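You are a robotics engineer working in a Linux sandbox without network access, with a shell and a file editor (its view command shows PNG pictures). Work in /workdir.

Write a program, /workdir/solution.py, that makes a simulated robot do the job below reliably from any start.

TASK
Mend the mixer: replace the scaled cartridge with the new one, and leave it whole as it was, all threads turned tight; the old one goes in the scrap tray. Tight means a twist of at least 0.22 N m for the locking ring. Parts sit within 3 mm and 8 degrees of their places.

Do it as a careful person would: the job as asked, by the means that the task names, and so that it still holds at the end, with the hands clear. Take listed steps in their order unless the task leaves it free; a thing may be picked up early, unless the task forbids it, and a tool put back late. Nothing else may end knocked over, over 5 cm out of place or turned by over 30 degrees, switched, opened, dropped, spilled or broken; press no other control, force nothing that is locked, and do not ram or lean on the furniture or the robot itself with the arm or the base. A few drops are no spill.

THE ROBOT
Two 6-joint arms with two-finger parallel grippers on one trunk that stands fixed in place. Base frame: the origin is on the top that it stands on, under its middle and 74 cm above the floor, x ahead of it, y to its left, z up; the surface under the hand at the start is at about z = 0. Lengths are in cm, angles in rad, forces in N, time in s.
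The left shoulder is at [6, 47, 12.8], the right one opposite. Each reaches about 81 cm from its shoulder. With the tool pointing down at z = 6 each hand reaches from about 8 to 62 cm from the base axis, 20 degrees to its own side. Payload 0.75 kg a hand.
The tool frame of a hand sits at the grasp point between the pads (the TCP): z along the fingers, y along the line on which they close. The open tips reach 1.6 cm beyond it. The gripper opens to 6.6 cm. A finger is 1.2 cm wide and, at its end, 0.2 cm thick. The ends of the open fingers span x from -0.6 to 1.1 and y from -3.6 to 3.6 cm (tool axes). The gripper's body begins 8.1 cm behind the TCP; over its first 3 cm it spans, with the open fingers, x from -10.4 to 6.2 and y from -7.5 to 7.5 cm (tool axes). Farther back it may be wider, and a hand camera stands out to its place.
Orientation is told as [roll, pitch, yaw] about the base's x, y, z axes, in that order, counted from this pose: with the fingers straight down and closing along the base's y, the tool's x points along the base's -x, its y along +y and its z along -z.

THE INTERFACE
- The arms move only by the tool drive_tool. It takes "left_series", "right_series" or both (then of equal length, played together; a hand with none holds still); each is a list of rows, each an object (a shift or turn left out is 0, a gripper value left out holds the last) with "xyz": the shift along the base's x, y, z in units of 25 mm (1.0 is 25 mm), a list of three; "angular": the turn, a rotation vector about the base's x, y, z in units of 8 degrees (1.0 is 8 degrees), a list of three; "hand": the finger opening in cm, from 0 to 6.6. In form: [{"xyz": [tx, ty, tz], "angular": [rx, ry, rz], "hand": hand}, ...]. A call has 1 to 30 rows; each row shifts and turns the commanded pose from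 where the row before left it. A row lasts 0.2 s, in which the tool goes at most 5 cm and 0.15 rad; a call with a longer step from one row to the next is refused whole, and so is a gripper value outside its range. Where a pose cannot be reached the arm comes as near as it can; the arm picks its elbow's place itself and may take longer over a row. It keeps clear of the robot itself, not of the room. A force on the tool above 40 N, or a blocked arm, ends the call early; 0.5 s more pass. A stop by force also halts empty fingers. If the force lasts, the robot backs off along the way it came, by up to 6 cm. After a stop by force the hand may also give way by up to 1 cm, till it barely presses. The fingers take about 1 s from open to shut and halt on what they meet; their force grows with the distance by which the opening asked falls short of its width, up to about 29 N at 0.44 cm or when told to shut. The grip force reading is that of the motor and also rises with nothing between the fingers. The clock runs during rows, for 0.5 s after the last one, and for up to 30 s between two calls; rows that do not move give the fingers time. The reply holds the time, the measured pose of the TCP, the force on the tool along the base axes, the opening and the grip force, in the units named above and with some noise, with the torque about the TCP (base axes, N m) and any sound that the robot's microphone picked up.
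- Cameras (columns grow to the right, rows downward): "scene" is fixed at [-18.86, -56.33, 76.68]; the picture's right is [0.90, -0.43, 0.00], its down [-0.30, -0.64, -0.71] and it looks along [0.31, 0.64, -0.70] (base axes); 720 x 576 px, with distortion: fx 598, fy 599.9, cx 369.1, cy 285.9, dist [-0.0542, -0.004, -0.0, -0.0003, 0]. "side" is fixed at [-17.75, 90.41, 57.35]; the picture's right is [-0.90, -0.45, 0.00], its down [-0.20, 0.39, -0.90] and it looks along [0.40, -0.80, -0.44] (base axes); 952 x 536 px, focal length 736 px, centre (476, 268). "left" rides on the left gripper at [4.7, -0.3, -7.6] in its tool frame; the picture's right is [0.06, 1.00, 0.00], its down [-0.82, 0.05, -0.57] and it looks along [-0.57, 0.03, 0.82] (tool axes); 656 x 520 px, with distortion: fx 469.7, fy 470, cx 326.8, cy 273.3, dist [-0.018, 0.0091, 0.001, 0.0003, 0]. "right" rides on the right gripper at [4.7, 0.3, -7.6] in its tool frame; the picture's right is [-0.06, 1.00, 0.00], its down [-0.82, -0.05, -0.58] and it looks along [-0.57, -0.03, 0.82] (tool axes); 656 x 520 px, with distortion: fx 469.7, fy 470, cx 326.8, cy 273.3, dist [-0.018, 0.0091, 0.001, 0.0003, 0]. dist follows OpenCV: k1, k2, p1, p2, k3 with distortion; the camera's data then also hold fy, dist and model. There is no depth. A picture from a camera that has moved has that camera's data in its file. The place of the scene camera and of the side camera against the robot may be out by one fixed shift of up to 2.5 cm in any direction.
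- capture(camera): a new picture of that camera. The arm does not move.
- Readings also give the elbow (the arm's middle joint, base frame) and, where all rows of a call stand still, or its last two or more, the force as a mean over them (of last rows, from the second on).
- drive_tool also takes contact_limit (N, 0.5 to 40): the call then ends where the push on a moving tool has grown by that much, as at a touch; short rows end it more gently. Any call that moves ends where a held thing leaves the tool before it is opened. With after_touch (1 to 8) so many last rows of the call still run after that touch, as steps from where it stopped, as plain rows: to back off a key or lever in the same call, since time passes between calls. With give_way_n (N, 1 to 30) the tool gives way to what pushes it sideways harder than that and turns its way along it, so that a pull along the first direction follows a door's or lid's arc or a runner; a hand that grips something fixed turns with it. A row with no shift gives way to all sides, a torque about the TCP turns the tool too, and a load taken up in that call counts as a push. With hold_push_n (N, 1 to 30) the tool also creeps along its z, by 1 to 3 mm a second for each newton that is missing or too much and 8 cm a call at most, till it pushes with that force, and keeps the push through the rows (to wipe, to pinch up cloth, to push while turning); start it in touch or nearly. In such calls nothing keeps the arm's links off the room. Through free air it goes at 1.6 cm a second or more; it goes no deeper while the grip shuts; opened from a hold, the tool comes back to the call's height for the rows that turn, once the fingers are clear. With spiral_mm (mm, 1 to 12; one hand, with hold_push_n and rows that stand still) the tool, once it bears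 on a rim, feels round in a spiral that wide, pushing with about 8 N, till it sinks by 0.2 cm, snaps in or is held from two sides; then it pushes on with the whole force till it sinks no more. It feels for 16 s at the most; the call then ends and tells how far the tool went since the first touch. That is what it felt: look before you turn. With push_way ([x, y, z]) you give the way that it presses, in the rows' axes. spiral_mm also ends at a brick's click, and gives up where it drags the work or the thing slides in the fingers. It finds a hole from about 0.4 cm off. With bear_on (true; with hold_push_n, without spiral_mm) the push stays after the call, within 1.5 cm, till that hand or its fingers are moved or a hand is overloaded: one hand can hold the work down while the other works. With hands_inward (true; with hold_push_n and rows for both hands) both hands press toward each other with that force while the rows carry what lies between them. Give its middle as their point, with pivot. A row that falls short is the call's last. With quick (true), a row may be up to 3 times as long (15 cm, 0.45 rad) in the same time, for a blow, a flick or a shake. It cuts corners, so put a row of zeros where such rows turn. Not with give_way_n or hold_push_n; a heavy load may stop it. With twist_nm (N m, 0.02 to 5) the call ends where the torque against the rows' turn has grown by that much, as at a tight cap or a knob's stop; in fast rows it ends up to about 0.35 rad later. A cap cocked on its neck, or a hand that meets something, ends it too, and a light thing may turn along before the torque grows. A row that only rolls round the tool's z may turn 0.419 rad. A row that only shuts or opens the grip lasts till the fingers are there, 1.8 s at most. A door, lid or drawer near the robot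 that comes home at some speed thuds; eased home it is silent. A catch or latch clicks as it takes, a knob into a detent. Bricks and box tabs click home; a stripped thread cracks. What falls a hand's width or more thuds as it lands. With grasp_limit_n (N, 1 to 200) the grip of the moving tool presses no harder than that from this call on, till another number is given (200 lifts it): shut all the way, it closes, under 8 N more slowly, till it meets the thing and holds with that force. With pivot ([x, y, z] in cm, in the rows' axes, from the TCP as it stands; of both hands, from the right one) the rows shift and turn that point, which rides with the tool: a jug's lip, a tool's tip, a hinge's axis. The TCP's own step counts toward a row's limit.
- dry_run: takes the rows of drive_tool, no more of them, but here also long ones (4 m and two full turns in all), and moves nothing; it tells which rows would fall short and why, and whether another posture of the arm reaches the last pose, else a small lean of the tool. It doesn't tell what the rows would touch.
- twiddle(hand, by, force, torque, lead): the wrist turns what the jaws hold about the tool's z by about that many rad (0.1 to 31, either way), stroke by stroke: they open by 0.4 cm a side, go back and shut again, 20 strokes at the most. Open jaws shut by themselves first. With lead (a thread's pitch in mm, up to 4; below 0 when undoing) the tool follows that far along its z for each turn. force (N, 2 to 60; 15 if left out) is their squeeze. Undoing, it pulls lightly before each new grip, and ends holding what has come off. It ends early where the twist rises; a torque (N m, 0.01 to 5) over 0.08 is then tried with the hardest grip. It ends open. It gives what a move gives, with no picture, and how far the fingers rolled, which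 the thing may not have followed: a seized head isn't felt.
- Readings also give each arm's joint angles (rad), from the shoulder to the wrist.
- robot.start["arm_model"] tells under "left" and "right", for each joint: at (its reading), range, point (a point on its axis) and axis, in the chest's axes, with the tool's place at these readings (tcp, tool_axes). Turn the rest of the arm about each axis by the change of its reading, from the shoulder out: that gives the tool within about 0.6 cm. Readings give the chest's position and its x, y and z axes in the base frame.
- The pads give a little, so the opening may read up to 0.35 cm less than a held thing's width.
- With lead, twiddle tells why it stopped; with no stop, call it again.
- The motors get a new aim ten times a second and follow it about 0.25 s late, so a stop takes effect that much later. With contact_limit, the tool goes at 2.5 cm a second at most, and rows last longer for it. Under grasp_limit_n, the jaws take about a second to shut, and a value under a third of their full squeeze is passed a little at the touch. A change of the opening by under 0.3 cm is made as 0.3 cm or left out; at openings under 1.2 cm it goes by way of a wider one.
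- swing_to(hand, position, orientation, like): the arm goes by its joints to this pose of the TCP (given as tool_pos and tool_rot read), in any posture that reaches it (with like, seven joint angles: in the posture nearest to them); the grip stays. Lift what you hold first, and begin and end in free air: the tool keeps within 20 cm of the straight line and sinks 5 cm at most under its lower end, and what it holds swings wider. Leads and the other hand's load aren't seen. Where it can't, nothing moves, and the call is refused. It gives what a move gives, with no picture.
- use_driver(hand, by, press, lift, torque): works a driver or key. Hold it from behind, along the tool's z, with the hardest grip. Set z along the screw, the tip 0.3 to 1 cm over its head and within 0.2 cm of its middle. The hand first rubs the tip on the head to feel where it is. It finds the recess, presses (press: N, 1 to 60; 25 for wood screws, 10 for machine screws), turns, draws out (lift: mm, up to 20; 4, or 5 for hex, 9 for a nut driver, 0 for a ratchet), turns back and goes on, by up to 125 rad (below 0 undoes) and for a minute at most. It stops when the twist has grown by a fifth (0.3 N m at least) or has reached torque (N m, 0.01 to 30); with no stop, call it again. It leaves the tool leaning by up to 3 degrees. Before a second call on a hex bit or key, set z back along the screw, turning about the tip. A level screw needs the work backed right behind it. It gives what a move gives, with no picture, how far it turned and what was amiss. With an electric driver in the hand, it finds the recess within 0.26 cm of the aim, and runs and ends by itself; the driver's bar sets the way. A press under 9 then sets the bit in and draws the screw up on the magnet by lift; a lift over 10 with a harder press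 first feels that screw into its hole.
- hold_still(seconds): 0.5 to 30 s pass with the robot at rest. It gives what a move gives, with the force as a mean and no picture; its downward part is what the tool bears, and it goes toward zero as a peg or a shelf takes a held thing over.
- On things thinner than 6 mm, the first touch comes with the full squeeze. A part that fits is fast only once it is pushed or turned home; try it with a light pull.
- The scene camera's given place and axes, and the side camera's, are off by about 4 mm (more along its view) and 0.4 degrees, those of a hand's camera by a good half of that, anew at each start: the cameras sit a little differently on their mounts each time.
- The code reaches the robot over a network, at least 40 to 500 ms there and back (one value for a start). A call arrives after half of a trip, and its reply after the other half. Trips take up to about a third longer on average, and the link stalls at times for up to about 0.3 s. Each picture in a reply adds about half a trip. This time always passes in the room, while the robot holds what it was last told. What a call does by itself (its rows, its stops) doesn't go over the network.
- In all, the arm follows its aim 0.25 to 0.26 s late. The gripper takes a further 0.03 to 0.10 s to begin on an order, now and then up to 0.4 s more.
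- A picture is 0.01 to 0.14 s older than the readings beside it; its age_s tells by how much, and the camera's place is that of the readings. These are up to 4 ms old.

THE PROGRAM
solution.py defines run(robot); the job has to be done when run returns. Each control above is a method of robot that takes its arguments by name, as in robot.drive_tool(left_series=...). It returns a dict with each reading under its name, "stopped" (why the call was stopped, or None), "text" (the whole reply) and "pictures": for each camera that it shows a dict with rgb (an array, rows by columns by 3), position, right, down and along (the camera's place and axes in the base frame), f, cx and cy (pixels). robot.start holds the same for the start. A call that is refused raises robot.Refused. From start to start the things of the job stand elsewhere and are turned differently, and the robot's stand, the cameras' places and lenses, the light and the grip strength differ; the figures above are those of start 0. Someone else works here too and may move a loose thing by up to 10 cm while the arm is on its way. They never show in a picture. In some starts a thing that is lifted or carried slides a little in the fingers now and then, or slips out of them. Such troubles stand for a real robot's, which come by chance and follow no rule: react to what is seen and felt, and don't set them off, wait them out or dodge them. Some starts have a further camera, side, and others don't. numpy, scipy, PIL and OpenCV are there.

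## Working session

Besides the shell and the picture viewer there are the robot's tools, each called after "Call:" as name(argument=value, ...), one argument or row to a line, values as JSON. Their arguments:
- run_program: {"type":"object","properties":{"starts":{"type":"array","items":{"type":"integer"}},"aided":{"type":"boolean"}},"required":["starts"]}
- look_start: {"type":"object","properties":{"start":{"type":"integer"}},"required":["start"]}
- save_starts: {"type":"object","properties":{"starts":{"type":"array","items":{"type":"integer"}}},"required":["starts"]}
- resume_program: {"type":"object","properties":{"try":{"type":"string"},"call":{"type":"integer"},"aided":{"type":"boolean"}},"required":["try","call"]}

Start 0 reads:
t: 0.0
left_tool_pos: [29.26, 19.99, 31.63]
left_tool_rot: [0.016, 0.014, -0.004]
left_wrist_force: [0.6, -0.2, 0.4]
left_torque: [0.01, -0.01, 0.01]
left_gripper_width: 6.61
left_grip_force: 0.1
left_joint angles: [0.859, 0.052, 0.0, 1.21, 0.002, 1.902, 0.855]
left_elbow: [10.89, 41.3, 42.49]
right_tool_pos: [26.91, -10.38, 31.59]
right_tool_rot: [-0.017, 0.012, 0.007]
right_wrist_force: [-0.5, -0.2, -0.1]
right_torque: [-0.01, 0.05, -0.02]
right_gripper_width: 6.61
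right_grip_force: 0.1
right_joint angles: [1.051, 0.325, 0.0, 0.827, 0.002, 2.012, 1.044]
right_elbow: [13.5, -33.79, 39.31]
chest position: [0.0, 0.01, 12.81]
chest axes: [[1.0, -0.0004, 0.0], [0.0004, 1.0, 0.0], [0.0, 0.0, 1.0]]
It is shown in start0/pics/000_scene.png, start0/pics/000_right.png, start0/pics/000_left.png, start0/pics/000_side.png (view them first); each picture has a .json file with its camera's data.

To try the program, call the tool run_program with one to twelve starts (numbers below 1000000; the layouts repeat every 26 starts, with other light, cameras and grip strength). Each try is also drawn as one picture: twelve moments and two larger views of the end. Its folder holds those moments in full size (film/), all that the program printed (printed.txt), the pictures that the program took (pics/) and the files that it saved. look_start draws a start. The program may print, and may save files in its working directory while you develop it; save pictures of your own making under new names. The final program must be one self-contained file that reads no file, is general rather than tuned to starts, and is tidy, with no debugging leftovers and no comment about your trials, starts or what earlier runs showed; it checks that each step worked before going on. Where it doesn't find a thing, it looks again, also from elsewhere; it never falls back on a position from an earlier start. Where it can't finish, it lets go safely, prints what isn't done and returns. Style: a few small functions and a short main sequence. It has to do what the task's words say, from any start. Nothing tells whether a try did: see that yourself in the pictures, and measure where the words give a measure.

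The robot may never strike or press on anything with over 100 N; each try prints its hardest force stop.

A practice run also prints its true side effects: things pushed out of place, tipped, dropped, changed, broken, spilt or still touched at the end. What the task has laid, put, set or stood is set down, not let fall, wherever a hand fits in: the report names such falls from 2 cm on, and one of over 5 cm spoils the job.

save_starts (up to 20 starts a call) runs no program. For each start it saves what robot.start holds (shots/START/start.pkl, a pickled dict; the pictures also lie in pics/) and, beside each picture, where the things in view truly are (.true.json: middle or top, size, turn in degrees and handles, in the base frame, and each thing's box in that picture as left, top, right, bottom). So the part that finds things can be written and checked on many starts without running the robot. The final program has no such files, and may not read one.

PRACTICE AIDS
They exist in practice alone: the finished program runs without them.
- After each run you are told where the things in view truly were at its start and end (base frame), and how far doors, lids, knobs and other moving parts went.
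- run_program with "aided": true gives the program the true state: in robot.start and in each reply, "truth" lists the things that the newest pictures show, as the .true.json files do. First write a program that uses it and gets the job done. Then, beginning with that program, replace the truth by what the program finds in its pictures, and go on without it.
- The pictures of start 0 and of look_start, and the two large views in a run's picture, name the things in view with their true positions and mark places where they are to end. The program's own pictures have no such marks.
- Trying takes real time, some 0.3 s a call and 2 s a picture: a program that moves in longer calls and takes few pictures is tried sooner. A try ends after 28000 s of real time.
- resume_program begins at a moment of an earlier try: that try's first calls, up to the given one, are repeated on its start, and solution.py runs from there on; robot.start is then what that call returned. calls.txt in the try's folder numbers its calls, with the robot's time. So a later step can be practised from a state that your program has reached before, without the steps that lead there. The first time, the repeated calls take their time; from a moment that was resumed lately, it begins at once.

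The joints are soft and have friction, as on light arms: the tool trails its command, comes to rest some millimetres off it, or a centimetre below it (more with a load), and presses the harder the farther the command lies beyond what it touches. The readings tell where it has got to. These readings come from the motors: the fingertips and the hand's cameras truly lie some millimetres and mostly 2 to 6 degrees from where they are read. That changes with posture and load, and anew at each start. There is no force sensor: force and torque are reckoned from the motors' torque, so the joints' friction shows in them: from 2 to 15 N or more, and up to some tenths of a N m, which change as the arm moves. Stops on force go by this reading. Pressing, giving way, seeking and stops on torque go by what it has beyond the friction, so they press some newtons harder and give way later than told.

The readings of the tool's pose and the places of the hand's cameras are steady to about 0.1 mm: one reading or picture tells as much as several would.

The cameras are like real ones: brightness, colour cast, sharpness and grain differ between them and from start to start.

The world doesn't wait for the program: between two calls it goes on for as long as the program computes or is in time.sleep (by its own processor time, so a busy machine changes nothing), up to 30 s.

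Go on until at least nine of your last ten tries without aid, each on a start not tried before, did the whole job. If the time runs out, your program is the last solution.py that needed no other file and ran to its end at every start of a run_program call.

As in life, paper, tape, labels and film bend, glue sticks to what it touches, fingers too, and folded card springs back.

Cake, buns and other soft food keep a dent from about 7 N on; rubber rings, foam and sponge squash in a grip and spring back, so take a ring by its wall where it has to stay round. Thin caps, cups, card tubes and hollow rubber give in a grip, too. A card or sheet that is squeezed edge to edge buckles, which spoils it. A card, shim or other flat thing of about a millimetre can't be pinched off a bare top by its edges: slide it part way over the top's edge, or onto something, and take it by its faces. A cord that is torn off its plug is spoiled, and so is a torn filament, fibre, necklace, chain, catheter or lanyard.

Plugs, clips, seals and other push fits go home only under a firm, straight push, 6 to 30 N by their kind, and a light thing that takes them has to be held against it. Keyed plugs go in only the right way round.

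```bash
cd /workdir; ls -laR . | head -50; cat start0/pics/*.json; nproc; free -g; python3 -c "import cv2, scipy, numpy; print(cv2.__version__, scipy.__version__, numpy.__version__)"; python3 --version; pip list 2>/dev/null
```

```text
.:
total 16
drwxr-xr-x  4 agent agent 4096 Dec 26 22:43 .
drwxr-xr-x 22 root  root  4096 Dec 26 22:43 ..
drwxr-xr-x  2 agent agent 4096 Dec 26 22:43 pics
drwxr-xr-x  3 agent agent 4096 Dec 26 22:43 start0

./pics:
total 8
drwxr-xr-x 2 agent agent 4096 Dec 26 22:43 .
drwxr-xr-x 4 agent agent 4096 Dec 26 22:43 ..

./start0:
total 12
drwxr-xr-x 3 agent agent 4096 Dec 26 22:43 .
drwxr-xr-x 4 agent agent 4096 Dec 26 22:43 ..
drwxr-xr-x 2 agent agent 4096 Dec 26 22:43 pics

./start0/pics:
total 2176
drwxr-xr-x 2 agent agent   4096 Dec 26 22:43 .
drwxr-xr-x 3 agent agent   4096 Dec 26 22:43 ..
-rw-r--r-- 1 agent agent    269 Jan  1  1970 000_left.json
-rw-r--r-- 1 agent agent 493070 Jan  1  1970 000_left.png
-rw-r--r-- 1 agent agent    272 Jan  1  1970 000_right.json
-rw-r--r-- 1 agent agent 454011 Jan  1  1970 000_right.png
-rw-r--r-- 1 agent agent    273 Jan  1  1970 000_scene.json
-rw-r--r-- 1 agent agent 523231 Jan  1  1970 000_scene.png
-rw-r--r-- 1 agent agent    195 Jan  1  1970 000_side.json
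-rw-r--r-- 1 agent agent 727951 Jan  1  1970 000_side.png
{"position": [24.64, 19.54, 39.23], "right": [-0.0576, 0.9982, 0.017], "down": [0.8243, 0.0379, 0.565], "along": [0.5634, 0.0466, -0.8249], "f": 469.7, "cx": 326.8, "cy": 273.3, "fy": 470.0, "dist": [-0.018, 0.0091, 0.001, 0.0003, 0], "model": "radial", "age_s": 0.036}{"position": [22.45, -9.91, 39.25], "right": [0.0516, 0.9985, -0.0174], "down": [0.823, -0.0326, 0.5671], "along": [0.5657, -0.0435, -0.8234], "f": 469.7, "cx": 326.8, "cy": 273.3, "fy": 470.0, "dist": [-0.018, 0.0091, 0.001, 0.0003, 0], "model": "radial", "age_s": 0.037}{"position": [-18.86, -56.33, 76.68], "right": [0.902, -0.4318, 0.0], "down": [-0.3042, -0.6354, -0.7097], "along": [0.3065, 0.6401, -0.7045], "f": 598.0, "cx": 369.1, "cy": 285.9, "fy": 599.9, "dist": [-0.0542, -0.004, -0.0, -0.0003, 0], "model": "radial", "age_s": 0.077}{"position": [-17.75, 90.41, 57.35], "right": [-0.8953, -0.4455, 0.0], "down": [-0.1951, 0.3921, -0.899], "along": [0.4005, -0.8048, -0.438], "f": 736.3, "cx": 476.0, "cy": 268.0, "age_s": 0.076}2
               total        used        free      shared  buff/cache   available
Mem:               3           0           3           0           0           3
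Swap:              0           0           0
4.12.0 1.16.1 2.3.5
Python 3.13.15
```

View /workdir/start0/pics/000_scene.png

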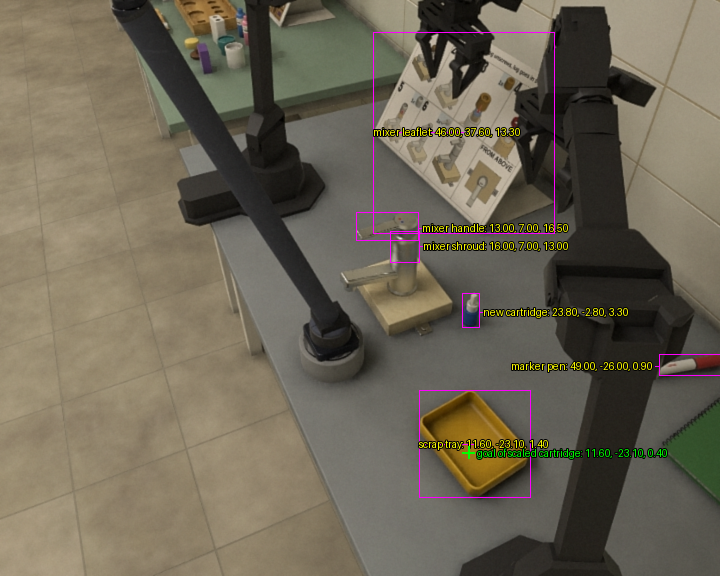

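View /workdir/start0/pics/000_right.png

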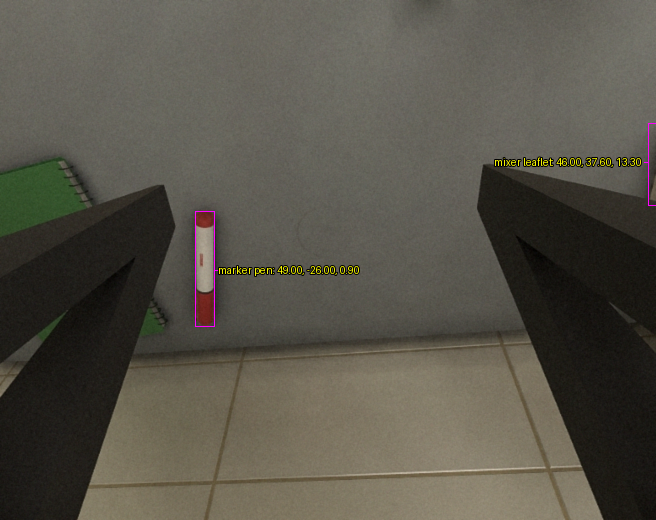

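View /workdir/start0/pics/000_left.png

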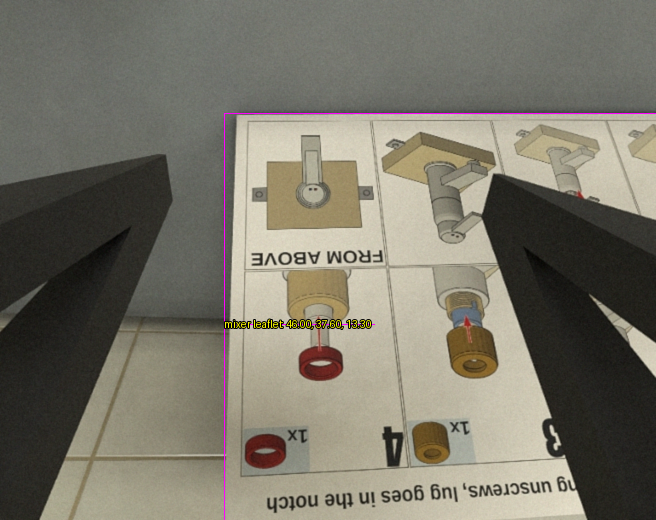

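View /workdir/start0/pics/000_side.png

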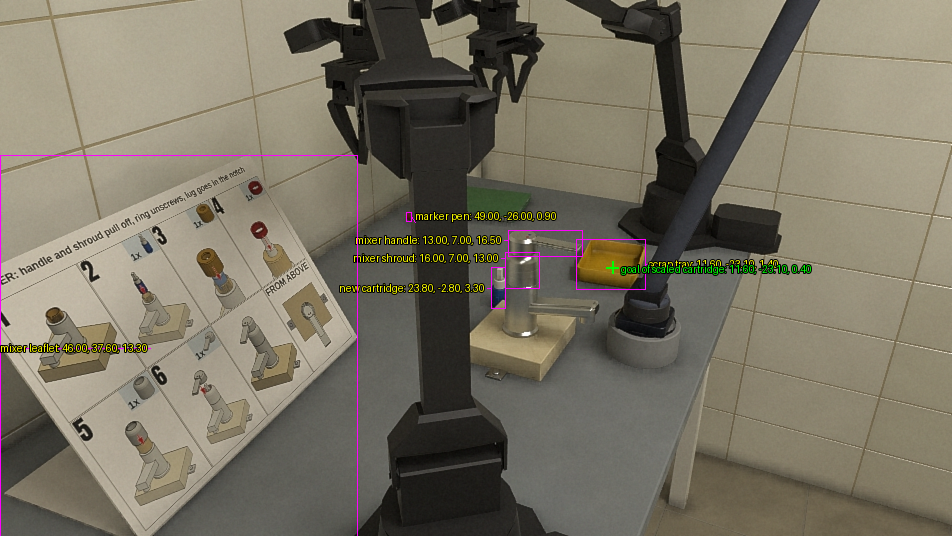

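Call:
save_starts(
  starts=[0,1,2,3,4,5,6,7,8,9,10,11,12,13,14,15,16,17,18,19],
)

```text
shots/0: start.pkl, pics/000_scene.true.json, pics/000_right.true.json, pics/000_left.true.json, pics/000_side.true.json
shots/1: start.pkl, pics/000_scene.true.json, pics/000_right.true.json, pics/000_left.true.json, pics/000_side.true.json
shots/2: start.pkl, pics/000_scene.true.json, pics/000_right.true.json, pics/000_left.true.json, pics/000_side.true.json
shots/3: start.pkl, pics/000_scene.true.json, pics/000_right.true.json, pics/000_left.true.json, pics/000_side.true.json
shots/4: start.pkl, pics/000_scene.true.json, pics/000_right.true.json, pics/000_left.true.json, pics/000_side.true.json
shots/5: start.pkl, pics/000_scene.true.json, pics/000_right.true.json, pics/000_left.true.json, pics/000_side.true.json
shots/6: start.pkl, pics/000_scene.true.json, pics/000_right.true.json, pics/000_left.true.json, pics/000_side.true.json
shots/7: start.pkl, pics/000_scene.true.json, pics/000_right.true.json, pics/000_left.true.json, pics/000_side.true.json
shots/8: start.pkl, pics/000_scene.true.json, pics/000_right.true.json, pics/000_left.true.json, pics/000_side.true.json
shots/9: start.pkl, pics/000_scene.true.json, pics/000_right.true.json, pics/000_left.true.json, pics/000_side.true.json
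shots/10: start.pkl, pics/000_scene.true.json, pics/000_right.true.json, pics/000_left.true.json, pics/000_side.true.json
shots/11: start.pkl, pics/000_scene.true.json, pics/000_right.true.json, pics/000_left.true.json, pics/000_side.true.json
shots/12: start.pkl, pics/000_scene.true.json, pics/000_right.true.json, pics/000_left.true.json, pics/000_side.true.json
shots/13: start.pkl, pics/000_scene.true.json, pics/000_right.true.json, pics/000_left.true.json, pics/000_side.true.json
shots/14: start.pkl, pics/000_scene.true.json, pics/000_right.true.json, pics/000_left.true.json, pics/000_side.true.json
shots/15: start.pkl, pics/000_scene.true.json, pics/000_right.true.json, pics/000_left.true.json, pics/000_side.true.json
shots/16: start.pkl, pics/000_scene.true.json, pics/000_right.true.json, pics/000_left.true.json, pics/000_side.true.json
shots/17: start.pkl, pics/000_scene.true.json, pics/000_right.true.json, pics/000_left.true.json, pics/000_side.true.json
shots/18: start.pkl, pics/000_scene.true.json, pics/000_right.true.json, pics/000_left.true.json, pics/000_side.true.json
shots/19: start.pkl, pics/000_scene.true.json, pics/000_right.true.json, pics/000_left.true.json, pics/000_side.true.json
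```

```bash
cd /workdir; ls -R . | head -80
```

```text
.:
pics
shots
start0

./pics:

./shots:
0
1
10
11
12
13
14
15
16
17
18
19
2
3
4
5
6
7
8
9

./shots/0:
pics
start.pkl

./shots/0/pics:
000_left.json
000_left.png
000_left.true.json
000_right.json
000_right.png
000_right.true.json
000_scene.json
000_scene.png
000_scene.true.json
000_side.json
000_side.png
000_side.true.json

./shots/1:
pics
start.pkl

./shots/1/pics:
000_left.json
000_left.png
000_left.true.json
000_right.json
000_right.png
000_right.true.json
000_scene.json
000_scene.png
000_scene.true.json
000_side.json
000_side.png
000_side.true.json

./shots/10:
pics
start.pkl

./shots/10/pics:
000_left.json
000_left.png
000_left.true.json
000_right.json
000_right.png
000_right.true.json
000_scene.json
000_scene.png
000_scene.true.json
000_side.json
```

```bash
cd /workdir; cat shots/0/pics/000_scene.true.json; echo; python3 -c "
import pickle
d=pickle.load(open('shots/0/start.pkl','rb'))
for k,v in d.items():
    if k=='pictures':
        for c,p in v.items(): print(c,{a:(b if a!='rgb' else b.shape) for a,b in p.items()})
    else: print(k,':',v)
"
```

```text
{"time_s": 0.0, "things": [{"name": "new cartridge", "centre": [23.8, -2.8, 3.3], "size": [2.5, 2.8, 6.6], "yaw": -170.0, "tilt": 0, "foot_top_z": [0.0, 6.6], "box": [462, 293, 479, 327]}, {"name": "mixer shroud", "centre": [16.0, 7.0, 13.0], "size": [4.6, 4.6, 4.4], "yaw": -90.0, "tilt": 0, "foot_top_z": [10.8, 15.2], "box": [390, 231, 419, 262]}, {"name": "mixer handle", "centre": [13.0, 7.0, 16.5], "size": [4.0, 10.0, 2.3], "yaw": -90.0, "tilt": 0, "foot_top_z": [15.3, 17.6], "box": [356, 212, 418, 240]}, {"name": "scrap", "top": [11.6, -23.1, 0.4], "size": [12.4, 9.4], "yaw": 97.0}, {"name": "mixer leaflet", "centre": [46.0, 37.6, 13.3], "size": [42.0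, 19.3, 26.5], "yaw": -86.0, "tilt": 0, "foot_top_z": [0.0, 26.5], "box": [373, 32, 554, 233]}, {"name": "scrap tray", "centre": [11.6, -23.1, 1.4], "size": [13.0, 10.0, 2.8], "yaw": 97.0, "tilt": 0, "foot_top_z": [0.0, 2.8], "box": [419, 390, 530, 497]}, {"name": "marker pen", "centre": [49.0, -26.0, 0.9], "size": [13.5, 2.0, 1.8], "yaw": -15.0, "tilt": 0, "foot_top_z": [0.0, 1.8], "box": [659, 354, 723, 375]}]}
stopped : None
text : t: 0.0
left_tool_pos: [29.26, 19.99, 31.63]
left_tool_rot: [0.016, 0.014, -0.004]
left_wrist_force: [0.6, -0.2, 0.4]
left_torque: [0.01, -0.01, 0.01]
left_gripper_width: 6.61
left_grip_force: 0.1
left_joint angles: [0.859, 0.052, 0.0, 1.21, 0.002, 1.902, 0.855]
left_elbow: [10.89, 41.3, 42.49]
right_tool_pos: [26.91, -10.38, 31.59]
right_tool_rot: [-0.017, 0.012, 0.007]
right_wrist_force: [-0.5, -0.2, -0.1]
right_torque: [-0.01, 0.05, -0.02]
right_gripper_width: 6.61
right_grip_force: 0.1
right_joint angles: [1.051, 0.325, 0.0, 0.827, 0.002, 2.012, 1.044]
right_elbow: [13.5, -33.79, 39.31]
chest position: [0.0, 0.01, 12.81]
chest axes: [[1.0, -0.0004, 0.0], [0.0004, 1.0, 0.0], [0.0, 0.0, 1.0]]
t : 0.0
left_tool_pos : [29.26, 19.99, 31.63]
left_tool_rot : [0.016, 0.014, -0.004]
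left_wrist_force : [0.6, -0.2, 0.4]
left_torque : [0.01, -0.01, 0.01]
left_gripper_width : 6.61
left_grip_force : 0.1
left_joint angles : [0.859, 0.052, 0.0, 1.21, 0.002, 1.902, 0.855]
left_elbow : [10.89, 41.3, 42.49]
right_tool_pos : [26.91, -10.38, 31.59]
right_tool_rot : [-0.017, 0.012, 0.007]
right_wrist_force : [-0.5, -0.2, -0.1]
right_torque : [-0.01, 0.05, -0.02]
right_gripper_width : 6.61
right_grip_force : 0.1
right_joint angles : [1.051, 0.325, 0.0, 0.827, 0.002, 2.012, 1.044]
right_elbow : [13.5, -33.79, 39.31]
chest position : [0.0, 0.01, 12.81]
chest axes : [[1.0, -0.0004, 0.0], [0.0004, 1.0, 0.0], [0.0, 0.0, 1.0]]
scene {'position': array([-18.86, -56.33,  76.68]), 'right': array([ 0.902 , -0.4318,  0.    ]), 'down': array([-0.3042, -0.6354, -0.7097]), 'along': array([ 0.3065,  0.6401, -0.7045]), 'f': 598.0, 'cx': 369.1, 'cy': 285.9, 'fy': 599.9, 'dist': array([-0.0542, -0.004 , -0.    , -0.0003,  0.    ]), 'model': 'radial', 'age_s': 0.077, 'rgb': (576, 720, 3)}
right {'position': array([22.45, -9.91, 39.25]), 'right': array([ 0.0516,  0.9985, -0.0174]), 'down': array([ 0.823 , -0.0326,  0.5671]), 'along': array([ 0.5657, -0.0435, -0.8234]), 'f': 469.7, 'cx': 326.8, 'cy': 273.3, 'fy': 470.0, 'dist': array([-0.018 ,  0.0091,  0.001 ,  0.0003,  0.    ]), 'model': 'radial', 'age_s': 0.037, 'rgb': (520, 656, 3)}
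left {'position': array([24.64, 19.54, 39.23]), 'right': array([-0.0576,  0.9982,  0.017 ]), 'down': array([0.8243, 0.0379, 0.565 ]), 'along': array([ 0.5634,  0.0466, -0.8249]), 'f': 469.7, 'cx': 326.8, 'cy': 273.3, 'fy': 470.0, 'dist': array([-0.018 ,  0.0091,  0.001 ,  0.0003,  0.    ]), 'model': 'radial', 'age_s': 0.036, 'rgb': (520, 656, 3)}
side {'position': array([-17.75,  90.41,  57.35]), 'right': array([-0.8953, -0.4455,  0.    ]), 'down': array([-0.1951,  0.3921, -0.899 ]), 'along': array([ 0.4005, -0.8048, -0.438 ]), 'f': 736.3, 'cx': 476.0, 'cy': 268.0, 'age_s': 0.076, 'rgb': (536, 952, 3)}
arm_model : {'left': {'at': [0.85905, 0.05149, 0.0, 1.20934, 0.00087, 1.90241, 0.85521], 'range': [[-3.05433, 3.05433], [-1.81514, 1.22173], [0.0, 0.0], [0.03491, 3.10669], [-3.05433, 3.05433], [-1.8326, 2.19911], [-3.05433, 3.05433]], 'point': [[6.0, 47.0, -4.8], [6.0, 47.0, 0.0], [6.0, 47.0, 0.0], [10.89, 41.33, 29.66], [23.33, 26.91, 35.76], [29.55, 19.69, 38.81], [29.4, 19.86, 28.34]], 'axis': [[0.0, 0.0, -1.0], [0.7572, 0.6532, 0.0], [0.0, 0.0, 0.0], [0.7572, 0.6532, 0.0], [-0.622, 0.7211, -0.3051], [0.7574, 0.653, -0.0009], [0.0148, -0.0158, 0.9998]], 'slides': [False, False, False, False, False, False, False], 'tcp': [29.27, 20.01, 18.84], 'tool_axes': [[-0.9999, 0.0031, 0.0141], [0.0033, 0.9999, 0.0158], [-0.014, 0.0158, -0.9998]]}, 'right': {'at': [1.05121, 0.32463, 0.0, 0.82641, 0.00244, 2.01149, 1.04423], 'range': [[-3.05433, 3.05433], [-1.81514, 1.22173], [0.0, 0.0], [0.03491, 3.10669], [-3.05433, 3.05433], [-1.8326, 2.19911], [-3.05433, 3.05433]], 'point': [[6.0, -47.0, -4.8], [6.0, -47.0, 0.0], [6.0, -47.0, 0.0], [13.55, -33.79, 26.54], [22.62, -17.94, 34.69], [27.16, -10.01, 38.76], [27.03, -10.19, 28.29]], 'axis': [[0.0, 0.0, 1.0], [-0.868, 0.4965, 0.0], [0.0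, 0.0, 0.0], [-0.868, 0.4965, 0.0], [0.4534, 0.7927, 0.4074], [-0.8685, 0.4956, 0.0023], [-0.0124, -0.0172, -0.9998]], 'slides': [False, False, False, False, False, False, False], 'tcp': [26.92, -10.36, 18.79], 'tool_axes': [[-0.9999, -0.0072, 0.0118], [-0.0074, 0.9998, -0.0171], [-0.0116, -0.0172, -0.9998]]}}
```

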